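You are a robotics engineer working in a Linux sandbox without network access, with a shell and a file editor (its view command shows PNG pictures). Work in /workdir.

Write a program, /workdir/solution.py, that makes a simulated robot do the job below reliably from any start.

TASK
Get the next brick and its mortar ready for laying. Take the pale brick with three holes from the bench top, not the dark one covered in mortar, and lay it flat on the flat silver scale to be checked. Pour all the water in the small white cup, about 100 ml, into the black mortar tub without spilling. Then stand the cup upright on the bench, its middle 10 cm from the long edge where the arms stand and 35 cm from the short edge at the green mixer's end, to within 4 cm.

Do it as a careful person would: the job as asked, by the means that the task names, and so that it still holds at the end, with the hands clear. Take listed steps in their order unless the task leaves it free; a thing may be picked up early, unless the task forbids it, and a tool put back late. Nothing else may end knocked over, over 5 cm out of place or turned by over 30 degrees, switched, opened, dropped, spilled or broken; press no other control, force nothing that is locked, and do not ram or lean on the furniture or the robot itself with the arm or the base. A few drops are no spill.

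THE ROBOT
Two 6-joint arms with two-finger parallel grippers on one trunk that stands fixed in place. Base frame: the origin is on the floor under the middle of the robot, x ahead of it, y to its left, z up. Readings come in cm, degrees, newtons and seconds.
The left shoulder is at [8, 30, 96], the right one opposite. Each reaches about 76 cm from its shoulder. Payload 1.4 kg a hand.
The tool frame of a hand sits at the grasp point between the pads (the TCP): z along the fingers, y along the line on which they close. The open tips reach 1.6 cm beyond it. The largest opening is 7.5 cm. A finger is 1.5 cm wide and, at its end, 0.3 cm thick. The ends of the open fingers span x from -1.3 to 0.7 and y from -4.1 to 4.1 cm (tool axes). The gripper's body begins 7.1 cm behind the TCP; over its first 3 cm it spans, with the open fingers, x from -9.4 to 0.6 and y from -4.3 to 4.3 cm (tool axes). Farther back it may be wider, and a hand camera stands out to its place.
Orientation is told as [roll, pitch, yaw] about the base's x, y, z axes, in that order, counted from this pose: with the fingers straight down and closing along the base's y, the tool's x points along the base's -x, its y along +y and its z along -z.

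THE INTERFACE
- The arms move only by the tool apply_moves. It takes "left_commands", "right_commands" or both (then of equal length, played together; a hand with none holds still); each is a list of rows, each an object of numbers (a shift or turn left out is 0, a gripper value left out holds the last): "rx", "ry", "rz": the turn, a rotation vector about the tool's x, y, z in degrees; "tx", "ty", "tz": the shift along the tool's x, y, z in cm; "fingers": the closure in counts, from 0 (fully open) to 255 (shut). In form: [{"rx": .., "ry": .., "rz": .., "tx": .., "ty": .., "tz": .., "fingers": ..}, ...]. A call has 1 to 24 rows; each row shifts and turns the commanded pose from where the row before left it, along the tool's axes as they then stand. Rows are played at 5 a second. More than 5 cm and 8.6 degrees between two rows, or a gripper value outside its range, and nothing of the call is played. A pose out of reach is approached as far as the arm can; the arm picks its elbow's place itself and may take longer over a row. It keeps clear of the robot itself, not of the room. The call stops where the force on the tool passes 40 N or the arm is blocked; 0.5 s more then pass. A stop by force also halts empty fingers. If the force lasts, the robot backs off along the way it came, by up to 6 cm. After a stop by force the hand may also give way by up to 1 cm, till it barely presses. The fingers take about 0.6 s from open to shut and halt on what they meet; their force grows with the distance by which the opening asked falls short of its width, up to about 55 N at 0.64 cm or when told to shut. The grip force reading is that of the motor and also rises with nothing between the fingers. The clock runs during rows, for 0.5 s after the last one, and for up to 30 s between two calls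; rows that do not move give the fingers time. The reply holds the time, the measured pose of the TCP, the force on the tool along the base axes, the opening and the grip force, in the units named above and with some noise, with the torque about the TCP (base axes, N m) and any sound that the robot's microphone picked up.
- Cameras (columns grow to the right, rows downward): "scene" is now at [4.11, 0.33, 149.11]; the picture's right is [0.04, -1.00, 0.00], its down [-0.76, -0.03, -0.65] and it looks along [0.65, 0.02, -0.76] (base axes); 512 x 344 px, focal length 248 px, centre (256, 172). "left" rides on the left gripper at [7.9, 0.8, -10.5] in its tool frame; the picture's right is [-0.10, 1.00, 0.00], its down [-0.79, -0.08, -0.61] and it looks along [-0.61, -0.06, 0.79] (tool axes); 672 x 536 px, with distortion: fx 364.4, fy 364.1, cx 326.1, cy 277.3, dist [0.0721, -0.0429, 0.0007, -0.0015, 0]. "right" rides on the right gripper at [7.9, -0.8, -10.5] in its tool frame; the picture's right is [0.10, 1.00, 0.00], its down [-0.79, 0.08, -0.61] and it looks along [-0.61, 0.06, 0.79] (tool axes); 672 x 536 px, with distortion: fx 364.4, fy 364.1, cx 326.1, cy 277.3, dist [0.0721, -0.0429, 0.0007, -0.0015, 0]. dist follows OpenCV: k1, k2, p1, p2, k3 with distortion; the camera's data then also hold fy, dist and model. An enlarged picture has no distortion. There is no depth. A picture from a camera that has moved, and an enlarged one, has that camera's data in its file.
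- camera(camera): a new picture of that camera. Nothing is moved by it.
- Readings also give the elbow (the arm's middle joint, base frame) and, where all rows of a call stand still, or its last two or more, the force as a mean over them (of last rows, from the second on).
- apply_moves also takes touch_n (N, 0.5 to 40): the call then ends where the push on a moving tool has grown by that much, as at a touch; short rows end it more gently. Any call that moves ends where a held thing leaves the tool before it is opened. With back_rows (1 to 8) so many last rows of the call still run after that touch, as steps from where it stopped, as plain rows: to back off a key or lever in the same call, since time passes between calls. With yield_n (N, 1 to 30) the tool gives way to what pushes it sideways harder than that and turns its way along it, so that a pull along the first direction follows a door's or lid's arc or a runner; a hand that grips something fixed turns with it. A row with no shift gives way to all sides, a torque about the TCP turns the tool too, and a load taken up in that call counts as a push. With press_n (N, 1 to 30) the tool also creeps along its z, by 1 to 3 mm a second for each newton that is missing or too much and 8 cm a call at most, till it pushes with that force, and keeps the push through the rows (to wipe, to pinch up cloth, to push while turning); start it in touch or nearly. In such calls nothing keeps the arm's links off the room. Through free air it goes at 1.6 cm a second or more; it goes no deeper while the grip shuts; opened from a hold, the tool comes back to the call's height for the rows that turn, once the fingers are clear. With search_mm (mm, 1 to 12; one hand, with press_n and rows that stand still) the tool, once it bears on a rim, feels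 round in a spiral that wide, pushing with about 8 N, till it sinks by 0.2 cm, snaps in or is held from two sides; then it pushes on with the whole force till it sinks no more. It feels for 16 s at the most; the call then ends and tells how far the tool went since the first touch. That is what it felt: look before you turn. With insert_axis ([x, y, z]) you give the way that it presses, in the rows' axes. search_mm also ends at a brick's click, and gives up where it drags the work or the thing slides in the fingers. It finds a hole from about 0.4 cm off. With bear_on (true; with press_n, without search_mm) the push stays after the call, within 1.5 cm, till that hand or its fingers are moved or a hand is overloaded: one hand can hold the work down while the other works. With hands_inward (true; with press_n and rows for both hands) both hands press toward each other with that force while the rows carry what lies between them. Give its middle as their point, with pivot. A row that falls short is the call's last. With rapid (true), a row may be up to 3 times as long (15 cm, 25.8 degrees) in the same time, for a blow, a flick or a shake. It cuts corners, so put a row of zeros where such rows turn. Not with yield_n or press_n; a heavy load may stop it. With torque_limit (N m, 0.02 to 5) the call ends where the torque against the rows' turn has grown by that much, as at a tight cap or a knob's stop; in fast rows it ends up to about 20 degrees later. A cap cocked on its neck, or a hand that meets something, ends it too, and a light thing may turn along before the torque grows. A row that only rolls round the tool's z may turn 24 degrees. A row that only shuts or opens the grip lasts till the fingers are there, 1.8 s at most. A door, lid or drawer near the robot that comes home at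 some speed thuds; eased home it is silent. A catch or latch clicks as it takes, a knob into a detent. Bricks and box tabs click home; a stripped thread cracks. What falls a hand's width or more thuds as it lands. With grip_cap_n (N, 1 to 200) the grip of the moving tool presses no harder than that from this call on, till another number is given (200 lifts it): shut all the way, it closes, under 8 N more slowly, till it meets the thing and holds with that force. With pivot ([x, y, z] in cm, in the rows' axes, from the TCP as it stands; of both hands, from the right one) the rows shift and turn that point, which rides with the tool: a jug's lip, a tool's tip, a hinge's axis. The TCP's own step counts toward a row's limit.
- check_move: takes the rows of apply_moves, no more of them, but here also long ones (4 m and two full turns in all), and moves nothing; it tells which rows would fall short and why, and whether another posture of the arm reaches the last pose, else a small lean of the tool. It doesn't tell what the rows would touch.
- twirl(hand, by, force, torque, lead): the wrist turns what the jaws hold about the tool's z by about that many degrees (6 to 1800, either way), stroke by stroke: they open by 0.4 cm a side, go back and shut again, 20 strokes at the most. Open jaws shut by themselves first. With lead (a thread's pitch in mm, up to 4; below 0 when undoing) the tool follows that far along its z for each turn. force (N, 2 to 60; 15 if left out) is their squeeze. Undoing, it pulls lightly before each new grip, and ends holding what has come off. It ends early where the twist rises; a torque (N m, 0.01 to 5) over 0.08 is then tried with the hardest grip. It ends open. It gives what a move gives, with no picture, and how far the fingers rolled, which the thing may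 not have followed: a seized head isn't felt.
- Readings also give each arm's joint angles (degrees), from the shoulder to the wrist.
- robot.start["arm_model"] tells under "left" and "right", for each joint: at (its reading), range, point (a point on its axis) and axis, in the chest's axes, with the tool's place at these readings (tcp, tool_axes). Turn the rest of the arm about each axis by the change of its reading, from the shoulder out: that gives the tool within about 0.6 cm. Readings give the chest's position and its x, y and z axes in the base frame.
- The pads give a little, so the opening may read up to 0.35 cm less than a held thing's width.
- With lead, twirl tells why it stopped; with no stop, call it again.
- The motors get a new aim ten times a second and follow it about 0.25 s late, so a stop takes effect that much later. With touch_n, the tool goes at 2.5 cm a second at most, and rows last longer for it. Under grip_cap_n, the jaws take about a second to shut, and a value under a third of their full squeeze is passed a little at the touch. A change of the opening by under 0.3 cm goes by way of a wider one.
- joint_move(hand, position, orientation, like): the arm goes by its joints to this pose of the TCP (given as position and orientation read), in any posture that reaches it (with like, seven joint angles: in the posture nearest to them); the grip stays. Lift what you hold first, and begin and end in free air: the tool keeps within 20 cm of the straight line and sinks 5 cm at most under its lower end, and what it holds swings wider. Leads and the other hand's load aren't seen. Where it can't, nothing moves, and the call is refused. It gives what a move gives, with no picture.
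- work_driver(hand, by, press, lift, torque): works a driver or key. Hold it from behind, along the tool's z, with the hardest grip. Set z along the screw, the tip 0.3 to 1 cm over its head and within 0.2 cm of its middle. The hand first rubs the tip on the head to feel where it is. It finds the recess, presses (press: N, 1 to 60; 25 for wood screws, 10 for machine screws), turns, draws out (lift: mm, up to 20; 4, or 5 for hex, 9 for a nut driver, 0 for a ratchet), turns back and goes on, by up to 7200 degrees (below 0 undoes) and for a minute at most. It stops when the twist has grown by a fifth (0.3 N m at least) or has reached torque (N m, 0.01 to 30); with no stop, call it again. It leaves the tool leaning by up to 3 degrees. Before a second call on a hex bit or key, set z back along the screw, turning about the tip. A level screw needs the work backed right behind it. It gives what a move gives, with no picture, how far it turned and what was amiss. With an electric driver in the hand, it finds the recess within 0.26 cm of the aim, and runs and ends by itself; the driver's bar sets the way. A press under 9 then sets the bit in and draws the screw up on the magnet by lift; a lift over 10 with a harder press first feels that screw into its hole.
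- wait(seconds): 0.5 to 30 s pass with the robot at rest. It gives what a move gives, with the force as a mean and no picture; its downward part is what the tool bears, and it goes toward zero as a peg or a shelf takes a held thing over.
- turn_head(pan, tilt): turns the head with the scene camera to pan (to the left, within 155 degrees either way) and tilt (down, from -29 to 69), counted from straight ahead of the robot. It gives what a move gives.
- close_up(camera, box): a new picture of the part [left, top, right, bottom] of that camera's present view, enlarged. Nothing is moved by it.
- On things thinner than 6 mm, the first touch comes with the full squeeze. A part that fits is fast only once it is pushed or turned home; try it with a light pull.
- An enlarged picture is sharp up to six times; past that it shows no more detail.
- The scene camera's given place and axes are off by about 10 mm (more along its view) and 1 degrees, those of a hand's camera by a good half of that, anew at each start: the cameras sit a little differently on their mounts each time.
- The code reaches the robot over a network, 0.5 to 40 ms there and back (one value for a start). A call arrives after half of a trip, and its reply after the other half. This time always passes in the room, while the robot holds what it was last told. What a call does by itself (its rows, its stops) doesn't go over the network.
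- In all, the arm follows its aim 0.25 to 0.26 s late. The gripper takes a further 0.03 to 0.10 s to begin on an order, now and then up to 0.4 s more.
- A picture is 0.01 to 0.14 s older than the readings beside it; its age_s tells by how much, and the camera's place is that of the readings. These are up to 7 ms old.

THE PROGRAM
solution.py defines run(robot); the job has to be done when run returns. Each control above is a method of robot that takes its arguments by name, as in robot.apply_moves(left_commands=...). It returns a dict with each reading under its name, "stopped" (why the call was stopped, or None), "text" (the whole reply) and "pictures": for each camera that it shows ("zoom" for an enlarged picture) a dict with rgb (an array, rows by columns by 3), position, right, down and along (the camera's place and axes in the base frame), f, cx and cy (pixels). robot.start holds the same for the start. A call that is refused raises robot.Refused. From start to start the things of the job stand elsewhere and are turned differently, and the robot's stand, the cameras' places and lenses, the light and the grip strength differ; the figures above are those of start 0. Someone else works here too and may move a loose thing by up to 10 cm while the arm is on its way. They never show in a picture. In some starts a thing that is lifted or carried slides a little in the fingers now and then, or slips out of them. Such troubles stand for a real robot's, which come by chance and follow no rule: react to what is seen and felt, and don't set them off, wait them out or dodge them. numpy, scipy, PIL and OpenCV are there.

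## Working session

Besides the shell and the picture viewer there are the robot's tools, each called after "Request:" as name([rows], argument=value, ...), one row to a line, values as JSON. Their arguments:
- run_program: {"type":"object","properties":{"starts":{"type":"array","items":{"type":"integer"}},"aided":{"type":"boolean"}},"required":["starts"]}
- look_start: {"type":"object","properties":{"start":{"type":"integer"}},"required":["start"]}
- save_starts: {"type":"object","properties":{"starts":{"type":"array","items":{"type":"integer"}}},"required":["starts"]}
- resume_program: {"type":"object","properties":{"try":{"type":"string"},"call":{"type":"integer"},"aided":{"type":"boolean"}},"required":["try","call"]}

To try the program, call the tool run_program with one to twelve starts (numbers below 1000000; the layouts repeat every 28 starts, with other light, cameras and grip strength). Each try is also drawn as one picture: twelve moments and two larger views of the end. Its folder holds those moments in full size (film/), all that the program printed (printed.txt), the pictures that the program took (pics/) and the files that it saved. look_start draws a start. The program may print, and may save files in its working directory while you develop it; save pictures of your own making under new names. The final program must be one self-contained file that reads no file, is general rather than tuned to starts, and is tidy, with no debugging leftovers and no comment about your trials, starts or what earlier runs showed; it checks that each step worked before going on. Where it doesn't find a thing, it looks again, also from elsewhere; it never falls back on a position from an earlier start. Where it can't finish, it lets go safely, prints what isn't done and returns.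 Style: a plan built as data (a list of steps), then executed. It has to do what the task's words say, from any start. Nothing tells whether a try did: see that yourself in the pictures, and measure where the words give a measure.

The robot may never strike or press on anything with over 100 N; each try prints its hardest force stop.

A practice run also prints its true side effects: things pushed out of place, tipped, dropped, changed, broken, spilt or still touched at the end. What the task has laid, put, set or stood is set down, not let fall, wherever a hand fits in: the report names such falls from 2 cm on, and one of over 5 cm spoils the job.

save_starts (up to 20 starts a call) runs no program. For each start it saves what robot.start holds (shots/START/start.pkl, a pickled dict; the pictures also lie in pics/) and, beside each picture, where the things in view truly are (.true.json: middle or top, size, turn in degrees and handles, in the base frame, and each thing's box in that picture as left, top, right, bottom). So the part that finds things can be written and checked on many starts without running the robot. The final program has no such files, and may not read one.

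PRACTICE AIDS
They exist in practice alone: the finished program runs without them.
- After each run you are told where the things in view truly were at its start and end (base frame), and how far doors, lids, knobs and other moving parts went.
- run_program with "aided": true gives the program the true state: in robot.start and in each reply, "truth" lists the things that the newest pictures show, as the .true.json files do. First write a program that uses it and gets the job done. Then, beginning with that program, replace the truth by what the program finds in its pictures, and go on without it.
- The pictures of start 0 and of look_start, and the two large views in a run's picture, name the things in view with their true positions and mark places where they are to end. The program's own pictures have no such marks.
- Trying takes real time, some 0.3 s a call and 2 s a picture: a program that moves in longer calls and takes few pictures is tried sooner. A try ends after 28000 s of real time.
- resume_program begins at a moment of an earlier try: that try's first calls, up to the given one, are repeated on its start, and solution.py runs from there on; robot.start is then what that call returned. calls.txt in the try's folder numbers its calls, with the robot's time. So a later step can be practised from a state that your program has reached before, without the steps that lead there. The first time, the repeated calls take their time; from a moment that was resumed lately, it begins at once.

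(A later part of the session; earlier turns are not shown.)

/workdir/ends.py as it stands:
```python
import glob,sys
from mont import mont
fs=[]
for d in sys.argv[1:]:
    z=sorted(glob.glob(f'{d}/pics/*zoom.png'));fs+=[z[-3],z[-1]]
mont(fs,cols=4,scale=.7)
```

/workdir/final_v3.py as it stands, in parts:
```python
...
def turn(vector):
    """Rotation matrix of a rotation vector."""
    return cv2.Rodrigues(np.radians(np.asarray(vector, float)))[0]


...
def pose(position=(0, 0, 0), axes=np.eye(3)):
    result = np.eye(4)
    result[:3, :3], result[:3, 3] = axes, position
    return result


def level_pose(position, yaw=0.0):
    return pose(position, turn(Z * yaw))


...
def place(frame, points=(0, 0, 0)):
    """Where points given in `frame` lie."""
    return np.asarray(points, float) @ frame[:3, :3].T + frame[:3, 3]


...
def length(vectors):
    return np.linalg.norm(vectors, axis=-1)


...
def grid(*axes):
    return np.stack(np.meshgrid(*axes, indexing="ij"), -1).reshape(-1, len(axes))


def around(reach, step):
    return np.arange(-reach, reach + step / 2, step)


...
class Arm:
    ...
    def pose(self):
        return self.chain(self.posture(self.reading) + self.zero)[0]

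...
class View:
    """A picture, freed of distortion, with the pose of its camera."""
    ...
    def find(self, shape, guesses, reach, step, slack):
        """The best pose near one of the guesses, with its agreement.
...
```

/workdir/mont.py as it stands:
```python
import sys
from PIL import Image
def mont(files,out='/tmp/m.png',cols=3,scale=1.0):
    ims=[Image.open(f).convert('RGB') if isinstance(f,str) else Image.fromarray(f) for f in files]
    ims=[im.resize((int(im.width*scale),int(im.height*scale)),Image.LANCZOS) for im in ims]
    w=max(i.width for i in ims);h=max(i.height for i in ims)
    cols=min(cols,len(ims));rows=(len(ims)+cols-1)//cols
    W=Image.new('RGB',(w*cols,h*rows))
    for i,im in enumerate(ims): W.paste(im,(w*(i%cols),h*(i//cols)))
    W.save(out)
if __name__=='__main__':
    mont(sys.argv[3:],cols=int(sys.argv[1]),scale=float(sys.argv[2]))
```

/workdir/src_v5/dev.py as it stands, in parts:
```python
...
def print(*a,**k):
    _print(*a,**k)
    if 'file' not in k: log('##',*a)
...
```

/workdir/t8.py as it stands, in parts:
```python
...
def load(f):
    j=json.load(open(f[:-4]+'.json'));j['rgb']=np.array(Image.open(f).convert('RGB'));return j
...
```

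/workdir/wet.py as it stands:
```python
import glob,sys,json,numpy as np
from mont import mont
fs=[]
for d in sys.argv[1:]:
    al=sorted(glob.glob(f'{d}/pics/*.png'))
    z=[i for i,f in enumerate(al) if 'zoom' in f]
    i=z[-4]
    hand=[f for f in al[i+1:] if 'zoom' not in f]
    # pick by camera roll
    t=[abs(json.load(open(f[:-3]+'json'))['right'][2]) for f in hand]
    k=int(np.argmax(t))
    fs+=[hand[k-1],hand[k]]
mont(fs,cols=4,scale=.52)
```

```bash
cd /workdir && cat src/c_view.py
```

```text
# ------------------------------------------------------------------------- shapes of the things
# An outline is an array of short strokes, each a pair of points in the thing's own frame. It
# holds the edges that can be seen from `eye`, a point in that frame.

BENCH_HEIGHT, BENCH_THICKNESS = 88.0, 3.45
BRICK = np.array([19.2, 9.0, 5.6])
HOLE_RADIUS, HOLE_PITCH = 1.62, 5.3
SCALE = np.array([23.05, 19.8, 1.7])
BUTTON, BUTTON_RADIUS = np.array([-8.75, -6.4, 2.0]), 0.9
DISPLAY, DISPLAY_SIZE = np.array([-8.7, 0.0, 1.8]), (2.35, 6.0)
Cone = namedtuple("Cone", "foot rim height")
CUP, TUB = Cone(2.58, 3.23, 8.6), Cone(6.75, 8.1, 9.5)


def strokes(points):
    """A stroke in the middle of each leg of a line through these points."""
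    points = np.asarray(points, float)
    middles, legs = (points[1:] + points[:-1]) / 2, np.diff(points, axis=0)
    return np.stack([middles, middles + 0.05 * legs / length(legs)[:, None]], 1)


def line(a, b, count):
    return strokes(np.linspace(a, b, count + 1))


def ring(radius, angles):
    angles = np.radians(angles)
    return radius * np.stack([np.cos(angles), np.sin(angles), 0 * angles], -1)


def arc(centre, radius, count, start=0.0, sweep=360.0):
    angles = start + sweep * (np.arange(count) + 0.5) / count
    points = ring(radius, angles) + centre
    return np.stack([points, points + ring(0.05, angles + 90)], 1)


def corners(size, centre=(0, 0, 0)):
    return np.array([(1, 1, 0), (-1, 1, 0), (-1, -1, 0), (1, -1, 0)]) * (size[0] / 2, size[1] / 2, 0) + centre


def rectangle(centre, size, spacing, inset=0.0):
    """The four sides, each short of the corners by `inset`."""
    ends, sides = corners(size, centre), []
    for a, b in zip(ends, np.roll(ends, -1, 0)):
        cut = (b - a) * inset / length(b - a)
        sides.append(line(a + cut, b - cut, max(2, round(length(b - a - 2 * cut) / spacing))))
    return sides


def brick_outline(eye):
    top = Z * BRICK[2]
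    parts = [arc(top + X * HOLE_PITCH * hole, HOLE_RADIUS, 24) for hole in (-1, 0, 1)]
    parts += rectangle(top, BRICK, 1.2, 0.4)
    for side, outward in zip(rectangle(Z * 0, BRICK, 1.5, 0.4), (Y, -X, -Y, X)):
        if (eye - side[0, 0]) @ outward > 0.15 * length(eye):
            parts.append(side)
    return np.vstack(parts)


def scale_outline(eye):
    return np.vstack([*rectangle(Z * SCALE[2], SCALE, 1.2, 2.5), arc(BUTTON, BUTTON_RADIUS, 14),
                      *rectangle(DISPLAY, DISPLAY_SIZE, 1.0, 0.2)])


def cone_outline(cone, eye):
    radius_at_eye = cone.foot + (cone.rim - cone.foot) * eye[2] / cone.height
    half = np.degrees(np.arccos(min(radius_at_eye / length(eye[:2]), 0.95)))
    first = heading(eye) - half
    flanks = [line(ring(cone.foot, angle), ring(cone.rim, angle) + Z * cone.height, 14)
              for angle in (first, first + 2 * half)]
    rim = arc(Z * cone.height, cone.rim, 40, first, 360 if eye[2] > cone.height else 2 * half)
    return np.vstack([rim, arc(Z * 0, cone.foot, 14, first, 2 * half), *flanks])


def cup_outline(eye):
    return cone_outline(CUP, eye)


def tub_outline(eye):
    return cone_outline(TUB, eye)


def corner_outline(eye):
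    """The bench's front corner at the mixer's end; the top lies toward +x and -y."""
    top, below = X * 0.4, X * 0.4 - Z * BENCH_THICKNESS
    return np.vstack([line(top, X * 26, 40), line(top, top - Y * 42, 30),
                      line(below, below - Y * 42, 30), line(top, below, 6)])


def finger_edges(side, gap):
    """The two edges of a finger that the hand's own camera sees, in the tool frame."""
    inner = [(0.47, 0, 1.61), (-0.1, 0, 1.62), (-1.02, 0, 0.87), (-2.0, 0, -0.45),
             (-2.98, 0, -2.02), (-3.82, 0, -3.29)]
    outer = [(0.68, 0.32, 1.4), (0.68, 0.5, 0.38), (0.68, 0.86, -1.25), (0.68, 1.53, -2.83),
             (0.68, 2.07, -4.1), (0.68, 2.42, -5.11)]
    return (np.array([inner, outer]) + Y * gap / 2) * (1, side, 1)


def fingers_outline(eye):
    edges = [*finger_edges(1, OPEN), *finger_edges(-1, OPEN)]
    return np.vstack([line(a, b, 4) for edge in edges for a, b in zip(edge, edge[1:])])


# ---------------------------------------------------------------------------------- pictures

class View:
    """A picture, freed of distortion, with the pose of its camera."""

    def __init__(self, picture):
        self.focal = np.array([picture["f"], picture.get("fy", picture["f"])])
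        self.centre = np.array([picture["cx"], picture["cy"]]) - 0.5
        axes = np.column_stack([picture[name] for name in ("right", "down", "along")])
        self.camera = pose(picture["position"], Rotation.from_matrix(axes).as_matrix())
        rgb = np.ascontiguousarray(picture["rgb"], np.float32)
        if picture.get("dist") is not None:
            matrix = np.vstack([np.column_stack([np.diag(self.focal), self.centre]), Z])
            rgb = cv2.undistort(rgb, matrix, np.asarray(picture["dist"], float))
        self.rgb = cv2.GaussianBlur(rgb, (0, 0), 0.9)
        self.size = np.array(rgb.shape[1::-1])
        self.clear = np.pad(np.ones(self.size[::-1] - 6, np.uint8), 3)
        # Slopes of log brightness and of two colour ratios do not depend on light or colour cast.
        red, green, blue = np.moveaxis(np.log(self.rgb + 25), -1, 0)
        tones = np.dstack([(red + green + blue) / 3, 1.5 * (red - blue), 1.5 * (red - green)])
        self.speckle = cv2.GaussianBlur(tones[..., 0], (0, 0), 1.2) - cv2.GaussianBlur(tones[..., 0], (0, 0), 6)
        self.slopes = [cv2.Sobel(tones, cv2.CV_32F, *order, scale=1 / 8) for order in ((1, 0), (0, 1))]

    def project(self, points):
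        seen = place(inverse(self.camera), points)
        return seen[..., :2] / np.maximum(seen[..., 2:], 0.1) * self.focal + self.centre

    def magnification(self, points):
        """Pixels per cm at these points."""
        return self.focal[0] / np.maximum(place(inverse(self.camera), points)[..., 2], 1)

    def hide(self, centres, radii):
        """Leave out of all matching what these spheres cover."""
        for pixel, radius in zip(self.project(centres), radii * self.magnification(centres)):
            cv2.circle(self.clear, tuple(map(int, pixel)), int(radius), 0, -1)

    def hide_body(self, points):
        """Leave out of all matching what the hull of these points covers."""
        hull = cv2.convexHull(self.project(points).astype(np.int32))
        cv2.fillConvexPoly(self.clear, hull, 0)
        cv2.polylines(self.clear, [hull], True, 0, 7)

    def pick(self, image, pixels):
        column, row = np.moveaxis(np.clip(np.rint(pixels).astype(int), 0, self.size - 1), -1, 0)
        return image[row, column]

    def drawn(self, outline):
        """Pixels and normals of an outline that is given in the base frame."""
        pixels = self.project(outline)
        along = pixels[..., 1, :] - pixels[..., 0, :]
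        along /= length(along)[..., None] + 1e-9
        return pixels[..., 0, :], along[..., ::-1] * (1, -1)

    def grain(self, blur):
        """The direction of the edges around each pixel, as a vector of the doubled angle."""
        sx, sy = self.slopes
        tensor = np.dstack([(sx * sx - sy * sy).sum(2), (2 * sx * sy).sum(2), (sx * sx + sy * sy).sum(2)])
        tensor = cv2.GaussianBlur(tensor, (0, 0), blur)
        return tensor[..., :2] / (tensor[..., 2:] + 0.02**2)

    def agreement(self, grain, outline, least=0.6):
        """How well the picture's edges run along the outline (or each of many), up to 1.

        It counts against an outline if less than the share `least` of it is in sight.
        """
        pixels, normals = self.drawn(outline)
        nx, ny = np.moveaxis(normals, -1, 0)
        found, clear = self.pick(grain, pixels), self.pick(self.clear, pixels)
        votes = (found[..., 0] * (nx * nx - ny * ny) + found[..., 1] * 2 * nx * ny) * clear
        return votes.sum(-1) / np.maximum(clear.sum(-1), least * clear.shape[-1])

    def outline(self, shape, frame):
        return shape(place(inverse(frame) @ self.camera))

    def search(self, shape, guesses, shifts, step, keep=4):
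        """The best distinct poses among all the guesses with all the shifts, a grid of this step."""
        grain = self.grain(max(1.0, 0.4 * step * self.magnification(place(guesses[0]))))
        scores = np.full((len(guesses), len(shifts)), -1.0)
        for row, guess in zip(scores, guesses):
            outline = place(guess, self.outline(shape, guess))
            rough = self.agreement(grain, outline[::4] + shifts[:, None, None])
            likely = np.argsort(-rough)[:60]
            row[likely] = self.agreement(grain, outline + shifts[likely, None, None])
        best = []
        for _ in range(keep):
            guess, shift = np.unravel_index(scores.argmax(), scores.shape)
            best.append(shifted(guesses[guess], shifts[shift]))
            alike = [length(turn_vector(inverse(guesses[guess]) @ other)) < 40 for other in guesses]
            scores[np.ix_(alike, length(shifts - shifts[shift]) < 2.5 * step)] = -1
        return best

    def edges(self, pixels, normals, reach):
        """The clearest edge within `reach` pixels along each normal, and a weight for it."""
        offsets = around(reach, reach / 16)
        spots = (pixels[:, None] + offsets[:, None] * normals[:, None]).astype(np.float32)
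        sx, sy = (cv2.remap(slope, spots, None, cv2.INTER_CUBIC) for slope in self.slopes)
        nx, ny = normals.T[:, :, None, None]
        strength = np.maximum(length(sx * nx + sy * ny) - length(sy * nx - sx * ny), 0)
        strength *= np.exp(-0.5 * (offsets / reach) ** 2)
        peak, top = strength.argmax(1), strength.max(1)
        weights = top / (top + 0.02) * self.pick(self.clear, pixels) * (abs(offsets[peak]) < 0.99 * reach)
        return pixels + offsets[peak, None] * normals, weights

    def fit(self, shape, frame, slack, step):
        """Draw a pose onto the picture's edges; returns it with its agreement.

        `slack` tells how freely it may shift along and turn about its own three axes.
        """
        def moved(values):
            change = values * slack
            return frame @ pose(change[:3], turn(change[3:]))

        values, slack = np.zeros(6), np.array(slack, float)
        for reach in np.geomspace(max(4.0, step * self.magnification(place(frame))), 2.5, 5):
            outline = self.outline(shape, moved(values))
            pixels, normals = self.drawn(place(moved(values), outline))
            targets, weights = self.edges(pixels, normals, reach)

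            def misfit(probe):
                gaps = self.project(place(moved(probe), outline[:, 0])) - targets
                gaps = (gaps * normals).sum(1)
                return np.append(weights * gaps / np.sqrt(1 + (2 * gaps / reach) ** 2), 2 * probe)

            values = least_squares(misfit, values, method="lm", max_nfev=60).x
        result = moved(values)
        return result, self.agreement(self.grain(1.0), place(result, self.outline(shape, result)))

    def find(self, shape, guesses, reach, step, slack):
        """The best pose near one of the guesses, with its agreement.

        The first guess is the likeliest; `reach` counts along its axes.
        """
        shifts = grid(*(around(extent, step) for extent in reach)) @ guesses[0][:3, :3].T
        frames = [guesses[0], *self.search(shape, guesses, shifts, step)]
        return max((self.fit(shape, frame, slack, step) for frame in frames), key=lambda found: found[1])

    def on_brick(self, pixels, brick):
        """The points of the brick, in its frame, that these pixels show; NaN beside it."""
        camera = inverse(brick) @ self.camera
        rays = np.insert((pixels - self.centre) / self.focal, 2, 1, axis=-1) @ camera[:3, :3].T
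        low, high = ((BRICK * side - place(camera)) / rays for side in ((-0.5, -0.5, 0), (0.5, 0.5, 1)))
        enter, leave = np.minimum(low, high).max(-1), np.maximum(low, high).min(-1)
        seen = (0 < enter) & (enter < leave) & (self.pick(self.clear, pixels) > 0)
        return place(camera) + rays * np.where(seen, enter, np.nan)[..., None]

    def matches(self, guess, before, then, half=20, reach=60):
        """Points of the brick and their pixels, by its speckle as the view `before` showed it."""
        square = np.dstack(np.meshgrid(*[around(half, 1)] * 2))
        for centre in grid(*(np.arange(1.5 * half, extent - half, 2 * half) for extent in self.size)):
            points = self.on_brick(centre + square, guess)
            if not np.isfinite(points).all():
                continue
            source = before.project(place(then, points)).astype(np.float32)
            if before.pick(before.clear, source).all():
                patch = cv2.remap(before.speckle, source, None, cv2.INTER_LINEAR)
                window = cv2.getRectSubPix(self.speckle, [2 * (half + reach) + 1] * 2, centre)
                _, score, _, corner = cv2.minMaxLoc(cv2.matchTemplate(window, patch, cv2.TM_CCOEFF_NORMED))
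                if score > 0.6:
                    yield [*points[half, half], *(centre + corner - reach)]

    def follow_brick(self, guess, before, then):
        """The brick's pose, from its pose `then` in the view `before`, and how many patches agree."""
        found = np.array(list(self.matches(guess, before, then)))
        if len(found) < 6:
            return guess, 0

        def moved(values):
            return guess @ pose(values[:3], turn(5 * values[3:]))

        def gaps(values):
            return self.project(place(moved(values), found[:, :3])) - found[:, 3:]

        # Start from the patches that have shifted alike, then take in all that agree with the fit.
        values = np.zeros(6)
        alike = length(gaps(values)[:, None] - gaps(values)) < 15
        agreed = alike[alike.sum(1).argmax()]
        for limit in (12, 7, 4):
            values = least_squares(lambda probe: np.append(gaps(probe)[agreed], probe), values,
                                   loss="soft_l1").x
            agreed = length(gaps(values)) < limit
        return moved(values), agreed.sum()


class Head:
    """The scene camera, with the error of its mount once that is measured."""

    def __init__(self, robot, arms):
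        self.robot, self.arms, self.mount = robot, arms, pose()
        self.wide = View(robot.start["pictures"]["scene"])
        self.angles = None

    def look(self, point, radius, angles=(-10, 50)):
        """An enlarged view of what lies within `radius` of a point, with the head at these angles."""
        if angles != self.angles:
            self.angles = pan, tilt = angles
            self.robot.turn_head(pan=pan, tilt=tilt)
            self.wide.camera[:3, :3] = turn(Z * pan) @ turn(Y * tilt) @ np.column_stack([-Y, -Z, X])
        size = self.wide.size
        half = np.minimum(radius * self.wide.magnification(point) * size / size[1], size / 2)
        middle = np.clip(self.wide.project(point), half, size - half)
        box = [int(edge) for edge in (*(middle - half), *(middle + half))]
        view = View(self.robot.close_up(camera="scene", box=box)["pictures"]["zoom"])
        view.camera = view.camera @ self.mount
        for arm in self.arms:
            view.hide(*arm.spheres(arm.pose, arm.gap))
        return view

    def calibrate(self, sightings):
        """Find the mount with which all views agree on where the things stand on the bench.

        `sightings` lists (view, shape, pose). Returns the error that is left, in pixels.
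        """
        frames = {shape: level_pose((*place(frame)[:2], BENCH_HEIGHT), heading(frame[:, 0]))
                  for _, shape, frame in sightings}
        marks = []
        for view, shape, frame in sightings:
            outline = view.outline(shape, frame)
            pixels, normals = view.drawn(place(frame, outline))
            marks.append((view, shape, outline[:, 0], normals, *view.edges(pixels, normals, 3)))

        def misfit(values):
            mount, gaps = pose(values[:3], turn(values[3:6])), [0.7 * values[:6]]
            moves = dict(zip(frames, values[6:].reshape(-1, 3)))
            for view, shape, points, normals, targets, weights in marks:
                frame = frames[shape] @ level_pose((*moves[shape][:2], 0), moves[shape][2])
                points = place(view.camera @ inverse(view.camera @ mount) @ frame, points)
                gaps.append(weights * ((view.project(points) - targets) * normals).sum(1))
            return np.concatenate(gaps + [0.2 * values[8::3]])

        best = least_squares(misfit, np.zeros(6 + 3 * len(frames)), loss="soft_l1")
        error = np.sqrt(np.mean(best.fun**2))
        if error < 1:
            self.mount = self.mount @ pose(best.x[:3], turn(best.x[3:6]))
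        return error
```

```bash
cd /workdir && cat > /tmp/chk.py <<'E'
import json,sys,numpy as np
from PIL import Image
sys.path.insert(0,'/workdir')
import final_v3 as S
def pic(p):
    d=json.load(open(p+'.json')); d['rgb']=np.array(Image.open(p+'.png').convert('RGB')); return d
P='runs/057_start575/pics/'
for z,h in (('167_zoom','169_left'),('176_zoom','178_left')):
    v=S.View(pic(P+z))
    f,s=v.find(S.cup_outline,[S.level_pose((45,0,88),0)],(14,14,0),0.6,(2,2,0,0,0,0))
    w=S.View(pic(P+h))
    sk=sorted(S.grid(S.around(8,4),S.around(8,4),S.around(0,4)),key=S.length)
    g,t=w.find(S.cup_outline,[f@S.pose(axes=S.turn(k)) for k in sk],(4.8,4.8,3.2),0.8,(1,1,1,4,4,0))
    print(z,S.place(f).round(1),round(s,2),h,S.place(g).round(1),round(t,2),'miss',round(S.length(S.place(g)-S.place(f)),1))
E
python3 /tmp/chk.py
```

```text
167_zoom [45.  -0.6 88. ] 0.79 169_left [44.8  4.3 85.7] 0.88 miss 5.4
176_zoom [45.1 -0.6 88. ] 0.79 178_left [44.6  4.4 85.7] 0.89 miss 5.5
```

Request:
run_program(starts=[584,585,586,587,90001,123457,250010,333333,477119,600021,777770,999983])

```text
start 584: the program ran to its end; ended at 205 s after 139 calls; force stops 0; side effects: none; picture: runs/058_start584/film.png
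truly, at the start (base frame, cm): chipped brick middle [49.9, -48.1, 90.8], turned -180.0 degrees; kitchen scale middle [48.8, -30.0, 88.9], turned -87.0 degrees; dosing cup middle [39.7, 1.2, 92.3], turned -141.0 degrees; mortar tub middle [55.0, -5.3, 92.8], turned -90.0 degrees; bench front strip top [45.5, -33.0, 88.0], turned -90.0 degrees; gauging trowel middle [43.0, -85.5, 90.8], turned -90.0 degrees; kitchen scale tare button middle [40.4, -36.9, 89.9], slid to -0.0 (shut 0.0, open 0.2); top tool chest drawer middle [50.2, 6.5, 64.6], slid to 0.0 (shut 0.0, open 37.5); belt start button middle [65.4, -65.6, 94.3], slid to -0.0 (shut 0.0, open 0.4); belt stop button middle [65.4, -72.2, 94.3], slid to -0.0 (shut 0.0, open 0.4); mixing bowl middle [74.0, 36.0, 96.5], turned -90.0 degrees; mixer paddle middle [74.0, 36.0, 97.7], turned to -0.0 degrees (shut 0.0, open 360.0)
truly, at the end (base frame, cm): chipped brick middle [49.2, -29.7, 92.6], turned 152.0 degrees; kitchen scale middle [48.8, -30.0, 88.9], turned -87.0 degrees; dosing cup middle [42.7, 14.5, 92.3], turned -103.0 degrees; mortar tub middle [55.0, -5.3, 92.8], turned -90.0 degrees; gauging trowel middle [43.0, -85.5, 90.8], turned -90.0 degrees; kitchen scale tare button middle [40.4, -36.9, 89.9], slid to -0.0 (shut 0.0, open 0.2); belt start button middle [65.4, -65.6, 94.3], slid to -0.0 (shut 0.0, open 0.4)
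truly, parts that move: kitchen scale tare button slides from 0 (shut) to 2 (open) mm: -0 at the start, -0 to -0 on the way, -0 at the end; top tool chest drawer slides from 0 (shut) to 375 (open) mm: 0 at the start, 0 to 0 on the way, 0 at the end; belt start button slides from 0 (shut) to 4 (open) mm: -0 at the start, -0 to -0 on the way, -0 at the end; belt stop button slides from 0 (shut) to 4 (open) mm: -0 at the start, -0 to -0 on the way, -0 at the end; mixer paddle turns from 0 (shut) to 360 (open) degrees: -0 at the start, -0 to -0 on the way, -0 at the end; mixer switch turns from -60 (shut) to 60 (open) degrees: -60 at the start, -60 to -60 on the way, -60 at the end; belt direction switch turns from -35 (shut) to 35 (open) degrees: -35 at the start, -35 to -35 on the way, -35 at the end; belt speed switch turns from -35 (shut) to 35 (open) degrees: -35 at the start, -35 to -35 on the way, -35 at the end
All done.

start 585: the program ran to its end; ended at 194 s after 132 calls; force stops 0; side effects: none; picture: runs/058_start585/film.png
truly, at the start (base frame, cm): chipped brick middle [45.9, -37.6, 90.8], turned -16.0 degrees; kitchen scale middle [44.5, -15.1, 88.9], turned 83.0 degrees; dosing cup middle [37.4, 10.1, 92.3], turned -34.0 degrees; mortar tub middle [55.0, 8.0, 92.8], turned -90.0 degrees; bench front strip top [45.5, -13.0, 88.0], turned -90.0 degrees; gauging trowel middle [43.0, -65.5, 90.8], turned -90.0 degrees; measuring jug middle [68.0, 16.1, 95.2], turned 90.0 degrees; top tool chest drawer middle [50.2, 26.5, 64.6], slid to 0.0 (shut 0.0, open 37.5)
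truly, at the end (base frame, cm): chipped brick middle [44.9, -15.5, 92.6], turned -17.0 degrees; kitchen scale middle [44.5, -15.1, 88.9], turned 83.0 degrees; dosing cup middle [43.3, 33.8, 92.3], turned -32.0 degrees; mortar tub middle [55.0, 8.0, 92.8], turned -90.0 degrees; gauging trowel middle [43.0, -65.5, 90.8], turned -90.0 degrees; wire brush middle [61.5, -71.0, 90.0], turned -90.0 degrees; belt stop button middle [65.4, -52.2, 94.3], slid to -0.0 (shut 0.0, open 0.4)
truly, parts that move: top tool chest drawer slides from 0 (shut) to 375 (open) mm: 0 at the start, 0 to 0 on the way, 0 at the end; belt stop button slides from 0 (shut) to 4 (open) mm: -0 at the start, -0 to -0 on the way, -0 at the end; belt start button slides from 0 (shut) to 4 (open) mm: -0 at the start, -0 to -0 on the way, -0 at the end; belt direction switch turns from -35 (shut) to 35 (open) degrees: -35 at the start, -35 to -35 on the way, -35 at the end; belt speed switch turns from -35 (shut) to 35 (open) degrees: -35 at the start, -35 to -35 on the way, -35 at the end; kitchen scale tare button slides from 0 (shut) to 2 (open) mm: -0 at the start, -0 to -0 on the way, -0 at the end; emergency stop slides from 0 (shut) to 7 (open) mm: 0 at the start, 0 to 0 on the way, 0 at the end; feed power switch turns from 0 (shut) to 90 (open) degrees: 90 at the start, 90 to 90 on the way, 90 at the end
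All done.

start 586: the program ran to its end; ended at 246 s after 166 calls; force stops 0; side effects: none; picture: runs/058_start586/film.png
truly, at the start (base frame, cm): chipped brick middle [49.6, -25.1, 90.8], turned -70.0 degrees; kitchen scale middle [51.0, -1.3, 88.9], turned -90.0 degrees; dosing cup middle [39.7, 17.9, 92.3], turned -177.0 degrees; mortar tub middle [55.0, 18.7, 92.8], turned -90.0 degrees; bench front strip top [45.5, -23.0, 88.0], turned -90.0 degrees; top tool chest drawer middle [50.2, 16.5, 64.6], slid to 0.0 (shut 0.0, open 37.5); measuring jug middle [68.0, 26.8, 95.2], turned 90.0 degrees; belt start button middle [65.4, -55.6, 94.3], slid to -0.0 (shut 0.0, open 0.4); second tool chest drawer middle [50.2, 16.5, 51.0], slid to 0.0 (shut 0.0, open 37.5)
truly, at the end (base frame, cm): chipped brick middle [49.6, -1.2, 92.6], turned -61.0 degrees; kitchen scale middle [51.0, -1.3, 88.9], turned -90.0 degrees; dosing cup middle [42.4, 25.0, 92.3], turned 177.0 degrees; mortar tub middle [55.0, 18.7, 92.8], turned -90.0 degrees; bench front strip top [45.5, -23.0, 88.0], turned -90.0 degrees; gauging trowel middle [43.0, -75.5, 90.8], turned -90.0 degrees; belt stop button middle [65.4, -62.2, 94.3], slid to -0.0 (shut 0.0, open 0.4)
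truly, parts that move: top tool chest drawer slides from 0 (shut) to 375 (open) mm: 0 at the start, 0 to 0 on the way, 0 at the end; belt start button slides from 0 (shut) to 4 (open) mm: -0 at the start, -0 to -0 on the way, -0 at the end; second tool chest drawer slides from 0 (shut) to 375 (open) mm: 0 at the start, 0 to 0 on the way, 0 at the end; mixer switch turns from -60 (shut) to 60 (open) degrees: -60 at the start, -60 to -60 on the way, -60 at the end; belt stop button slides from 0 (shut) to 4 (open) mm: -0 at the start, -0 to -0 on the way, -0 at the end; kitchen scale tare button slides from 0 (shut) to 2 (open) mm: -0 at the start, -0 to -0 on the way, -0 at the end; belt direction switch turns from -35 (shut) to 35 (open) degrees: -35 at the start, -35 to -35 on the way, -35 at the end; mixer paddle turns from 0 (shut) to 360 (open) degrees: -0 at the start, -0 to -0 on the way, -0 at the end
pour the cup's water into the mortar tub: the cup has slid too far in the fingers
All done.

start 587: the program ran to its end; ended at 202 s after 138 calls; force stops 0; side effects: none; picture: runs/058_start587/film.png
truly, at the start (base frame, cm): chipped brick middle [41.9, -43.8, 90.8], turned -32.0 degrees; kitchen scale middle [51.0, -17.2, 88.9], turned -90.0 degrees; dosing cup middle [39.3, 3.7, 92.3], turned -13.0 degrees; mortar tub middle [55.0, 2.8, 92.8], turned -90.0 degrees; bench front strip top [45.5, -28.0, 88.0], turned -90.0 degrees; gauging trowel middle [43.0, -80.5, 90.8], turned -90.0 degrees; top tool chest drawer middle [50.2, 11.5, 64.6], slid to 0.0 (shut 0.0, open 37.5); belt start button middle [65.4, -60.6, 94.3], slid to -0.0 (shut 0.0, open 0.4); belt stop button middle [65.4, -67.2, 94.3], slid to -0.0 (shut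 0.0, open 0.4); measuring jug middle [68.0, 10.8, 95.2], turned 90.0 degrees; belt direction switch middle [71.7, -60.6, 94.4], turned to -35.0 degrees (shut -35.0, open 35.0); belt speed switch middle [71.7, -67.2, 94.4], turned to -35.0 degrees (shut -35.0, open 35.0)
truly, at the end (base frame, cm): chipped brick middle [50.5, -16.6, 92.6], turned -11.0 degrees; kitchen scale middle [51.0, -17.2, 88.9], turned -90.0 degrees; dosing cup middle [43.2, 19.2, 92.3], turned 30.0 degrees; mortar tub middle [55.0, 2.8, 92.8], turned -90.0 degrees; bench front strip top [45.5, -28.0, 88.0], turned -90.0 degrees; gauging trowel middle [43.0, -80.5, 90.8], turned -90.0 degrees
truly, parts that move: top tool chest drawer slides from 0 (shut) to 375 (open) mm: 0 at the start, 0 to 0 on the way, 0 at the end; belt start button slides from 0 (shut) to 4 (open) mm: -0 at the start, -0 to -0 on the way, -0 at the end; belt stop button slides from 0 (shut) to 4 (open) mm: -0 at the start, -0 to -0 on the way, -0 at the end; belt direction switch turns from -35 (shut) to 35 (open) degrees: -35 at the start, -35 to -35 on the way, -35 at the end; belt speed switch turns from -35 (shut) to 35 (open) degrees: -35 at the start, -35 to -35 on the way, -35 at the end; mixer switch turns from -60 (shut) to 60 (open) degrees: -60 at the start, -60 to -60 on the way, -60 at the end; mixer paddle turns from 0 (shut) to 360 (open) degrees: -0 at the start, -0 to -0 on the way, -0 at the end; kitchen scale tare button slides from 0 (shut) to 2 (open) mm: -0 at the start, -0 to -0 on the way, -0 at the end
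All done.

start 90001: the program ran to its end; ended at 199 s after 135 calls; force stops 0; side effects: none; picture: runs/058_start90001/film.png
truly, at the start (base frame, cm): chipped brick middle [58.0, -41.6, 90.8], turned 52.0 degrees; kitchen scale middle [50.3, -15.1, 88.9], turned 76.0 degrees; dosing cup middle [43.2, 11.3, 92.3], turned -159.0 degrees; mortar tub middle [60.0, 7.0, 92.8], turned -90.0 degrees; bench front strip top [50.5, -18.0, 88.0], turned -90.0 degrees; gauging trowel middle [48.0, -70.5, 90.8], turned -90.0 degrees; top tool chest drawer middle [55.2, 21.5, 64.6], slid to 0.0 (shut 0.0, open 37.5); wire brush middle [66.5, -76.0, 90.0], turned -90.0 degrees
truly, at the end (base frame, cm): chipped brick middle [49.8, -15.1, 92.6], turned 76.0 degrees; kitchen scale middle [50.3, -15.1, 88.9], turned 76.0 degrees; dosing cup middle [48.3, 29.7, 92.3], turned -134.0 degrees; mortar tub middle [60.0, 7.0, 92.8], turned -90.0 degrees; gauging trowel middle [48.0, -70.5, 90.8], turned -90.0 degrees
truly, parts that move: top tool chest drawer slides from 0 (shut) to 375 (open) mm: 0 at the start, 0 to 0 on the way, 0 at the end; belt start button slides from 0 (shut) to 4 (open) mm: -0 at the start, -0 to -0 on the way, -0 at the end; emergency stop slides from 0 (shut) to 7 (open) mm: 0 at the start, 0 to 0 on the way, 0 at the end; kitchen scale tare button slides from 0 (shut) to 2 (open) mm: -0 at the start, -0 to -0 on the way, -0 at the end; belt stop button slides from 0 (shut) to 4 (open) mm: -0 at the start, -0 to -0 on the way, -0 at the end; belt direction switch turns from -35 (shut) to 35 (open) degrees: -35 at the start, -35 to -35 on the way, -35 at the end; belt speed switch turns from -35 (shut) to 35 (open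) degrees: -35 at the start, -35 to -35 on the way, -35 at the end; feed power switch turns from 0 (shut) to 90 (open) degrees: 90 at the start, 90 to 90 on the way, 90 at the end
All done.

start 123457: the program ran to its end; ended at 193 s after 132 calls; force stops 0; side effects: none; picture: runs/058_start123457/film.png
truly, at the start (base frame, cm): chipped brick middle [45.7, -30.3, 90.8], turned -87.0 degrees; kitchen scale middle [46.9, -8.6, 88.9], turned 87.0 degrees; dosing cup middle [41.1, 8.0, 92.3], turned 88.0 degrees; mortar tub middle [55.0, 11.5, 92.8], turned -90.0 degrees; bench front strip top [45.5, -28.0, 88.0], turned -90.0 degrees; top tool chest drawer middle [50.2, 11.5, 64.6], slid to 0.0 (shut 0.0, open 37.5); kitchen scale tare button middle [55.9, -2.6, 89.9], slid to -0.0 (shut 0.0, open 0.2); measuring jug middle [68.0, 19.5, 95.2], turned 90.0 degrees
truly, at the end (base frame, cm): chipped brick middle [46.5, -8.3, 92.6], turned -83.0 degrees; kitchen scale middle [46.9, -8.6, 88.9], turned 87.0 degrees; dosing cup middle [42.7, 19.4, 92.3], turned 124.0 degrees; mortar tub middle [55.0, 11.5, 92.8], turned -90.0 degrees; bench front strip top [45.5, -28.0, 88.0], turned -90.0 degrees; gauging trowel middle [43.0, -80.5, 90.8], turned -90.0 degrees
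truly, parts that move: top tool chest drawer slides from 0 (shut) to 375 (open) mm: 0 at the start, 0 to 0 on the way, 0 at the end; kitchen scale tare button slides from 0 (shut) to 2 (open) mm: -0 at the start, -0 to -0 on the way, -0 at the end; mixer switch turns from -60 (shut) to 60 (open) degrees: -60 at the start, -60 to -60 on the way, -60 at the end; mixer paddle turns from 0 (shut) to 360 (open) degrees: -0 at the start, -0 to -0 on the way, -0 at the end; belt start button slides from 0 (shut) to 4 (open) mm: -0 at the start, -0 to -0 on the way, -0 at the end; belt direction switch turns from -35 (shut) to 35 (open) degrees: -35 at the start, -35 to -35 on the way, -35 at the end; belt speed switch turns from -35 (shut) to 35 (open) degrees: -35 at the start, -35 to -35 on the way, -35 at the end; emergency stop slides from 0 (shut) to 7 (open) mm: 0 at the start, 0 to 0 on the way, 0 at the end
All done.

start 250010: the program ran to its end; ended at 241 s after 155 calls; force stops 0; side effects: none; picture: runs/058_start250010/film.png
truly, at the start (base frame, cm): chipped brick middle [49.6, -25.1, 90.8], turned -70.0 degrees; kitchen scale middle [51.0, -1.3, 88.9], turned -90.0 degrees; dosing cup middle [39.7, 17.9, 92.3], turned -177.0 degrees; mortar tub middle [55.0, 18.7, 92.8], turned -90.0 degrees; bench front strip top [45.5, -23.0, 88.0], turned -90.0 degrees; top tool chest drawer middle [50.2, 16.5, 64.6], slid to 0.0 (shut 0.0, open 37.5); measuring jug middle [68.0, 26.8, 95.2], turned 90.0 degrees; belt start button middle [65.4, -55.6, 94.3], slid to -0.0 (shut 0.0, open 0.4); second tool chest drawer middle [50.2, 16.5, 51.0], slid to 0.0 (shut 0.0, open 37.5)
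truly, at the end (base frame, cm): chipped brick middle [49.8, -1.1, 92.6], turned -60.0 degrees; kitchen scale middle [51.0, -1.3, 88.9], turned -90.0 degrees; dosing cup middle [42.3, 24.8, 92.3], turned 174.0 degrees; mortar tub middle [55.0, 18.7, 92.8], turned -90.0 degrees; bench front strip top [45.5, -23.0, 88.0], turned -90.0 degrees; gauging trowel middle [43.0, -75.5, 90.8], turned -90.0 degrees; belt stop button middle [65.4, -62.2, 94.3], slid to -0.0 (shut 0.0, open 0.4)
truly, parts that move: top tool chest drawer slides from 0 (shut) to 375 (open) mm: 0 at the start, 0 to 0 on the way, 0 at the end; belt start button slides from 0 (shut) to 4 (open) mm: -0 at the start, -0 to -0 on the way, -0 at the end; second tool chest drawer slides from 0 (shut) to 375 (open) mm: 0 at the start, 0 to 0 on the way, 0 at the end; mixer switch turns from -60 (shut) to 60 (open) degrees: -60 at the start, -60 to -60 on the way, -60 at the end; belt stop button slides from 0 (shut) to 4 (open) mm: -0 at the start, -0 to -0 on the way, -0 at the end; kitchen scale tare button slides from 0 (shut) to 2 (open) mm: -0 at the start, -0 to -0 on the way, -0 at the end; belt direction switch turns from -35 (shut) to 35 (open) degrees: -35 at the start, -35 to -35 on the way, -35 at the end; mixer paddle turns from 0 (shut) to 360 (open) degrees: -0 at the start, -0 to -0 on the way, -0 at the end
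lay the pale brick flat on the scale: the right arm stopped: stopped in row 7 (right hand): the held thing left the tool; the commanded pose is now the measured one
All done.

start 333333: the program ran to its end; ended at 219 s after 149 calls; force stops 0; side effects: none; picture: runs/058_start333333/film.png
truly, at the start (base frame, cm): chipped brick middle [53.1, -43.1, 90.8], turned -168.0 degrees; kitchen scale middle [51.9, -21.8, 88.9], turned 89.0 degrees; dosing cup middle [43.3, 0.2, 92.3], turned -86.0 degrees; mortar tub middle [60.0, 0.9, 92.8], turned -90.0 degrees; bench front strip top [50.5, -28.0, 88.0], turned -90.0 degrees; gauging trowel middle [48.0, -80.5, 90.8], turned -90.0 degrees; top tool chest drawer middle [55.2, 11.5, 64.6], slid to 0.0 (shut 0.0, open 37.5)
truly, at the end (base frame, cm): chipped brick middle [51.6, -22.2, 92.6], turned 169.0 degrees; kitchen scale middle [51.9, -21.8, 88.9], turned 89.0 degrees; dosing cup middle [47.3, 20.2, 92.3], turned -61.0 degrees; mortar tub middle [60.0, 0.9, 92.8], turned -90.0 degrees; gauging trowel middle [48.0, -80.5, 90.8], turned -90.0 degrees
truly, parts that move: top tool chest drawer slides from 0 (shut) to 375 (open) mm: 0 at the start, 0 to 0 on the way, 0 at the end; mixer switch turns from -60 (shut) to 60 (open) degrees: -60 at the start, -60 to -60 on the way, -60 at the end; kitchen scale tare button slides from 0 (shut) to 2 (open) mm: -0 at the start, -0 to -0 on the way, -0 at the end; belt start button slides from 0 (shut) to 4 (open) mm: -0 at the start, -0 to -0 on the way, -0 at the end; belt direction switch turns from -35 (shut) to 35 (open) degrees: -35 at the start, -35 to -35 on the way, -35 at the end; belt speed switch turns from -35 (shut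) to 35 (open) degrees: -35 at the start, -35 to -35 on the way, -35 at the end; emergency stop slides from 0 (shut) to 7 (open) mm: 0 at the start, 0 to 0 on the way, 0 at the end; feed power switch turns from 0 (shut) to 90 (open) degrees: 90 at the start, 90 to 90 on the way, 90 at the end
pour the cup's water into the mortar tub: the cup is not where the hand expects it
All done.

start 477119: the program ran to its end; ended at 236 s after 162 calls; force stops 0; side effects: none; picture: runs/058_start477119/film.png
truly, at the start (base frame, cm): chipped brick middle [41.9, -43.8, 90.8], turned -32.0 degrees; kitchen scale middle [51.0, -17.2, 88.9], turned -90.0 degrees; dosing cup middle [39.3, 3.7, 92.3], turned -13.0 degrees; mortar tub middle [55.0, 2.8, 92.8], turned -90.0 degrees; bench front strip top [45.5, -28.0, 88.0], turned -90.0 degrees; gauging trowel middle [43.0, -80.5, 90.8], turned -90.0 degrees; top tool chest drawer middle [50.2, 11.5, 64.6], slid to 0.0 (shut 0.0, open 37.5); kitchen scale tare button middle [42.3, -23.7, 89.9], slid to -0.0 (shut 0.0, open 0.2); belt start button middle [65.4, -60.6, 94.3], slid to -0.0 (shut 0.0, open 0.4); belt stop button middle [65.4, -67.2, 94.3], slid to -0.0 (shut 0.0, open 0.4); measuring jug middle [68.0, 10.8, 95.2], turned 90.0 degrees; belt direction switch middle [71.7, -60.6, 94.4], turned to -35.0 degrees (shut -35.0, open 35.0); belt speed switch middle [71.7, -67.2, 94.4], turned to -35.0 degrees (shut -35.0, open 35.0)
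truly, at the end (base frame, cm): chipped brick middle [50.7, -16.6, 92.6], turned -20.0 degrees; kitchen scale middle [51.0, -17.2, 88.9], turned -90.0 degrees; dosing cup middle [42.1, 19.3, 92.3], turned 9.0 degrees; mortar tub middle [55.0, 2.8, 92.8], turned -90.0 degrees; bench front strip top [45.5, -28.0, 88.0], turned -90.0 degrees; gauging trowel middle [43.0, -80.5, 90.8], turned -90.0 degrees
truly, parts that move: top tool chest drawer slides from 0 (shut) to 375 (open) mm: 0 at the start, 0 to 0 on the way, 0 at the end; kitchen scale tare button slides from 0 (shut) to 2 (open) mm: -0 at the start, -0 to -0 on the way, -0 at the end; belt start button slides from 0 (shut) to 4 (open) mm: -0 at the start, -0 to -0 on the way, -0 at the end; belt stop button slides from 0 (shut) to 4 (open) mm: -0 at the start, -0 to -0 on the way, -0 at the end; belt direction switch turns from -35 (shut) to 35 (open) degrees: -35 at the start, -35 to -35 on the way, -35 at the end; belt speed switch turns from -35 (shut) to 35 (open) degrees: -35 at the start, -35 to -35 on the way, -35 at the end; mixer switch turns from -60 (shut) to 60 (open) degrees: -60 at the start, -60 to -60 on the way, -60 at the end; mixer paddle turns from 0 (shut) to 360 (open) degrees: -0 at the start, -0 to -0 on the way, -0 at the end
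lay the pale brick flat on the scale: the right arm stopped: stopped in row 13 (right hand): the held thing left the tool; the commanded pose is now the measured one
All done.

start 600021: the program ran to its end; ended at 203 s after 137 calls; force stops 0; side effects: none; picture: runs/058_start600021/film.png
truly, at the start (base frame, cm): chipped brick middle [58.0, -41.6, 90.8], turned 52.0 degrees; kitchen scale middle [50.3, -15.1, 88.9], turned 76.0 degrees; dosing cup middle [43.2, 11.3, 92.3], turned -159.0 degrees; mortar tub middle [60.0, 7.0, 92.8], turned -90.0 degrees; bench front strip top [50.5, -18.0, 88.0], turned -90.0 degrees; gauging trowel middle [48.0, -70.5, 90.8], turned -90.0 degrees; top tool chest drawer middle [55.2, 21.5, 64.6], slid to 0.0 (shut 0.0, open 37.5); wire brush middle [66.5, -76.0, 90.0], turned -90.0 degrees
truly, at the end (base frame, cm): chipped brick middle [49.6, -15.0, 92.6], turned 76.0 degrees; kitchen scale middle [50.3, -15.1, 88.9], turned 76.0 degrees; dosing cup middle [47.9, 29.9, 92.3], turned -130.0 degrees; mortar tub middle [60.0, 7.0, 92.8], turned -90.0 degrees; gauging trowel middle [48.0, -70.5, 90.8], turned -90.0 degrees
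truly, parts that move: top tool chest drawer slides from 0 (shut) to 375 (open) mm: 0 at the start, 0 to 0 on the way, 0 at the end; belt start button slides from 0 (shut) to 4 (open) mm: -0 at the start, -0 to -0 on the way, -0 at the end; belt direction switch turns from -35 (shut) to 35 (open) degrees: -35 at the start, -35 to -35 on the way, -35 at the end; belt speed switch turns from -35 (shut) to 35 (open) degrees: -35 at the start, -35 to -35 on the way, -35 at the end; emergency stop slides from 0 (shut) to 7 (open) mm: 0 at the start, 0 to 0 on the way, 0 at the end; feed power switch turns from 0 (shut) to 90 (open) degrees: 90 at the start, 90 to 90 on the way, 90 at the end; kitchen scale tare button slides from 0 (shut) to 2 (open) mm: -0 at the start, -0 to -0 on the way, -0 at the end; belt stop button slides from 0 (shut) to 4 (open) mm: -0 at the start, -0 to -0 on the way, -0 at the end
All done.

start 777770: the program ran to its end; ended at 223 s after 152 calls; force stops 0; side effects: none; picture: runs/058_start777770/film.png
truly, at the start (base frame, cm): chipped brick middle [45.5, -40.2, 90.8], turned -148.0 degrees; kitchen scale middle [51.0, -18.6, 88.9], turned -90.0 degrees; dosing cup middle [39.8, 3.8, 92.3], turned -165.0 degrees; mortar tub middle [55.0, 1.4, 92.8], turned -90.0 degrees; bench front strip top [45.5, -28.0, 88.0], turned -90.0 degrees; gauging trowel middle [43.0, -80.5, 90.8], turned -90.0 degrees; top tool chest drawer middle [50.2, 11.5, 64.6], slid to 0.0 (shut 0.0, open 37.5); belt direction switch middle [71.7, -60.6, 94.4], turned to -35.0 degrees (shut -35.0, open 35.0); measuring jug middle [68.0, 9.5, 95.2], turned 90.0 degrees; belt speed switch middle [71.7, -67.2, 94.4], turned to -35.0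 degrees (shut -35.0, open 35.0); wire brush middle [61.5, -86.0, 90.0], turned -90.0 degrees
truly, at the end (base frame, cm): chipped brick middle [50.5, -18.2, 92.6], turned -90.0 degrees; kitchen scale middle [51.0, -18.6, 88.9], turned -90.0 degrees; dosing cup middle [43.1, 19.4, 92.3], turned -144.0 degrees; mortar tub middle [55.0, 1.4, 92.8], turned -90.0 degrees; bench front strip top [45.5, -28.0, 88.0], turned -90.0 degrees; gauging trowel middle [43.0, -80.5, 90.8], turned -90.0 degrees; kitchen scale tare button middle [42.3, -25.1, 89.9], slid to -0.0 (shut 0.0, open 0.2); belt start button middle [65.4, -60.6, 94.3], slid to -0.0 (shut 0.0, open 0.4)
truly, parts that move: top tool chest drawer slides from 0 (shut) to 375 (open) mm: 0 at the start, 0 to 0 on the way, 0 at the end; belt direction switch turns from -35 (shut) to 35 (open) degrees: -35 at the start, -35 to -35 on the way, -35 at the end; belt speed switch turns from -35 (shut) to 35 (open) degrees: -35 at the start, -35 to -35 on the way, -35 at the end; mixer switch turns from -60 (shut) to 60 (open) degrees: -60 at the start, -60 to -60 on the way, -60 at the end; kitchen scale tare button slides from 0 (shut) to 2 (open) mm: -0 at the start, -0 to -0 on the way, -0 at the end; belt start button slides from 0 (shut) to 4 (open) mm: -0 at the start, -0 to -0 on the way, -0 at the end; belt stop button slides from 0 (shut) to 4 (open) mm: -0 at the start, -0 to -0 on the way, -0 at the end; emergency stop slides from 0 (shut) to 7 (open) mm: 0 at the start, 0 to 0 on the way, 0 at the end
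lay the pale brick flat on the scale: the brick is no longer before the hand
All done.

start 999983: the program ran to its end; ended at 204 s after 139 calls; force stops 0; side effects: none; picture: runs/058_start999983/film.png
truly, at the start (base frame, cm): chipped brick middle [49.3, -34.0, 90.8], turned 91.0 degrees; kitchen scale middle [52.6, -8.1, 88.9], turned 173.0 degrees; dosing cup middle [42.9, 18.4, 92.3], turned 29.0 degrees; mortar tub middle [60.0, 14.1, 92.8], turned -90.0 degrees; bench front strip top [50.5, -18.0, 88.0], turned -90.0 degrees; top tool chest drawer middle [55.2, 21.5, 64.6], slid to 0.0 (shut 0.0, open 37.5); gauging trowel middle [48.0, -70.5, 90.8], turned -90.0 degrees; measuring jug middle [73.0, 22.2, 95.2], turned 90.0 degrees
truly, at the end (base frame, cm): chipped brick middle [52.4, -9.0, 92.6], turned 73.0 degrees; kitchen scale middle [52.6, -8.1, 88.9], turned 173.0 degrees; dosing cup middle [47.4, 29.7, 92.3], turned 73.0 degrees; mortar tub middle [60.0, 14.1, 92.8], turned -90.0 degrees; gauging trowel middle [48.0, -70.5, 90.8], turned -90.0 degrees
truly, parts that move: top tool chest drawer slides from 0 (shut) to 375 (open) mm: 0 at the start, 0 to 0 on the way, 0 at the end; belt direction switch turns from -35 (shut) to 35 (open) degrees: -35 at the start, -35 to -35 on the way, -35 at the end; belt speed switch turns from -35 (shut) to 35 (open) degrees: -35 at the start, -35 to -35 on the way, -35 at the end; kitchen scale tare button slides from 0 (shut) to 2 (open) mm: -0 at the start, -0 to -0 on the way, -0 at the end; emergency stop slides from 0 (shut) to 7 (open) mm: 0 at the start, 0 to 0 on the way, 0 at the end; feed power switch turns from 0 (shut) to 90 (open) degrees: 90 at the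 start, 90 to 90 on the way, 90 at the end; belt stop button slides from 0 (shut) to 4 (open) mm: -0 at the start, -0 to -0 on the way, -0 at the end; belt start button slides from 0 (shut) to 4 (open) mm: -0 at the start, -0 to -0 on the way, -0 at the end
All done.
```

```bash
cd /workdir && D=""; for s in 584 585 586 587 90001 123457 250010 333333 477119 600021 777770 999983; do D="$D runs/058_start$s"; done; python3 wet.py $D; cp /tmp/m.png /tmp/wet58.png; python3 ends.py $D; cp /tmp/m.png /tmp/ends58.png
python3 - <<'E'
import numpy as np
d={572:((50.5,-23),(47.9,24.6)),573:((50.5,-33),(48,14)),574:((45.5,-28),(42.4,19.6)),575:((50.5,-28),(46.9,20.4)),576:((50.5,-8),(47.7,40.2)),577:((50.5,-28),(47.7,19.2)),578:((50.5,-28),(47.5,20)),579:((50.5,-18),(47.7,29.6)),580:((50.5,-33),(47.4,14.9)),581:((50.5,-28),(47.1,20.5)),582:((50.5,-23),(47.4,25.2)),583:((50.5,-33),(47.2,14.9)),
584:((45.5,-33),(42.7,14.5)),585:((45.5,-13),(43.3,33.8)),586:((45.5,-23),(42.4,25)),587:((45.5,-28),(43.2,19.2)),90001:((50.5,-18),(48.3,29.7)),123457:((45.5,-28),(42.7,19.4)),250010:((45.5,-23),(42.3,24.8)),333333:((50.5,-28),(47.3,20.2)),477119:((45.5,-28),(42.1,19.3)),600021:((50.5,-18),(47.9,29.9)),777770:((45.5,-28),(43.1,19.4)),999983:((50.5,-18),(47.4,29.7))}
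print({k:round(float(np.linalg.norm(np.add(a,(-3,48))-b)),1) for k,(a,b) in d.items()})
E
for s in 250010 477119; do ls runs/058_start$s/pics/*.png | xargs -n1 basename | sed -n 17,34p | tr '\n' ' '; echo; done
```

```text
{572: 0.6, 573: 1.1, 574: 0.4, 575: 0.7, 576: 0.3, 577: 0.8, 578: 0.0, 579: 0.4, 580: 0.1, 581: 0.6, 582: 0.2, 583: 0.3, 584: 0.5, 585: 1.4, 586: 0.1, 587: 1.1, 90001: 0.9, 123457: 0.6, 250010: 0.3, 333333: 0.3, 477119: 0.8, 600021: 0.4, 777770: 0.8, 999983: 0.3}
033_right.png 035_right.png 041_right.png 043_right.png 046_right.png 048_right.png 049_zoom.png 050_zoom.png 060_zoom.png 061_zoom.png 065_right.png 067_right.png 072_right.png 075_right.png 077_right.png 080_right.png 081_zoom.png 082_zoom.png 
032_zoom.png 035_right.png 038_right.png 043_right.png 045_right.png 055_zoom.png 056_zoom.png 059_right.png 061_right.png 066_right.png 069_right.png 071_right.png 074_right.png 075_zoom.png 076_zoom.png 078_right.png 081_right.png 083_right.png 
```

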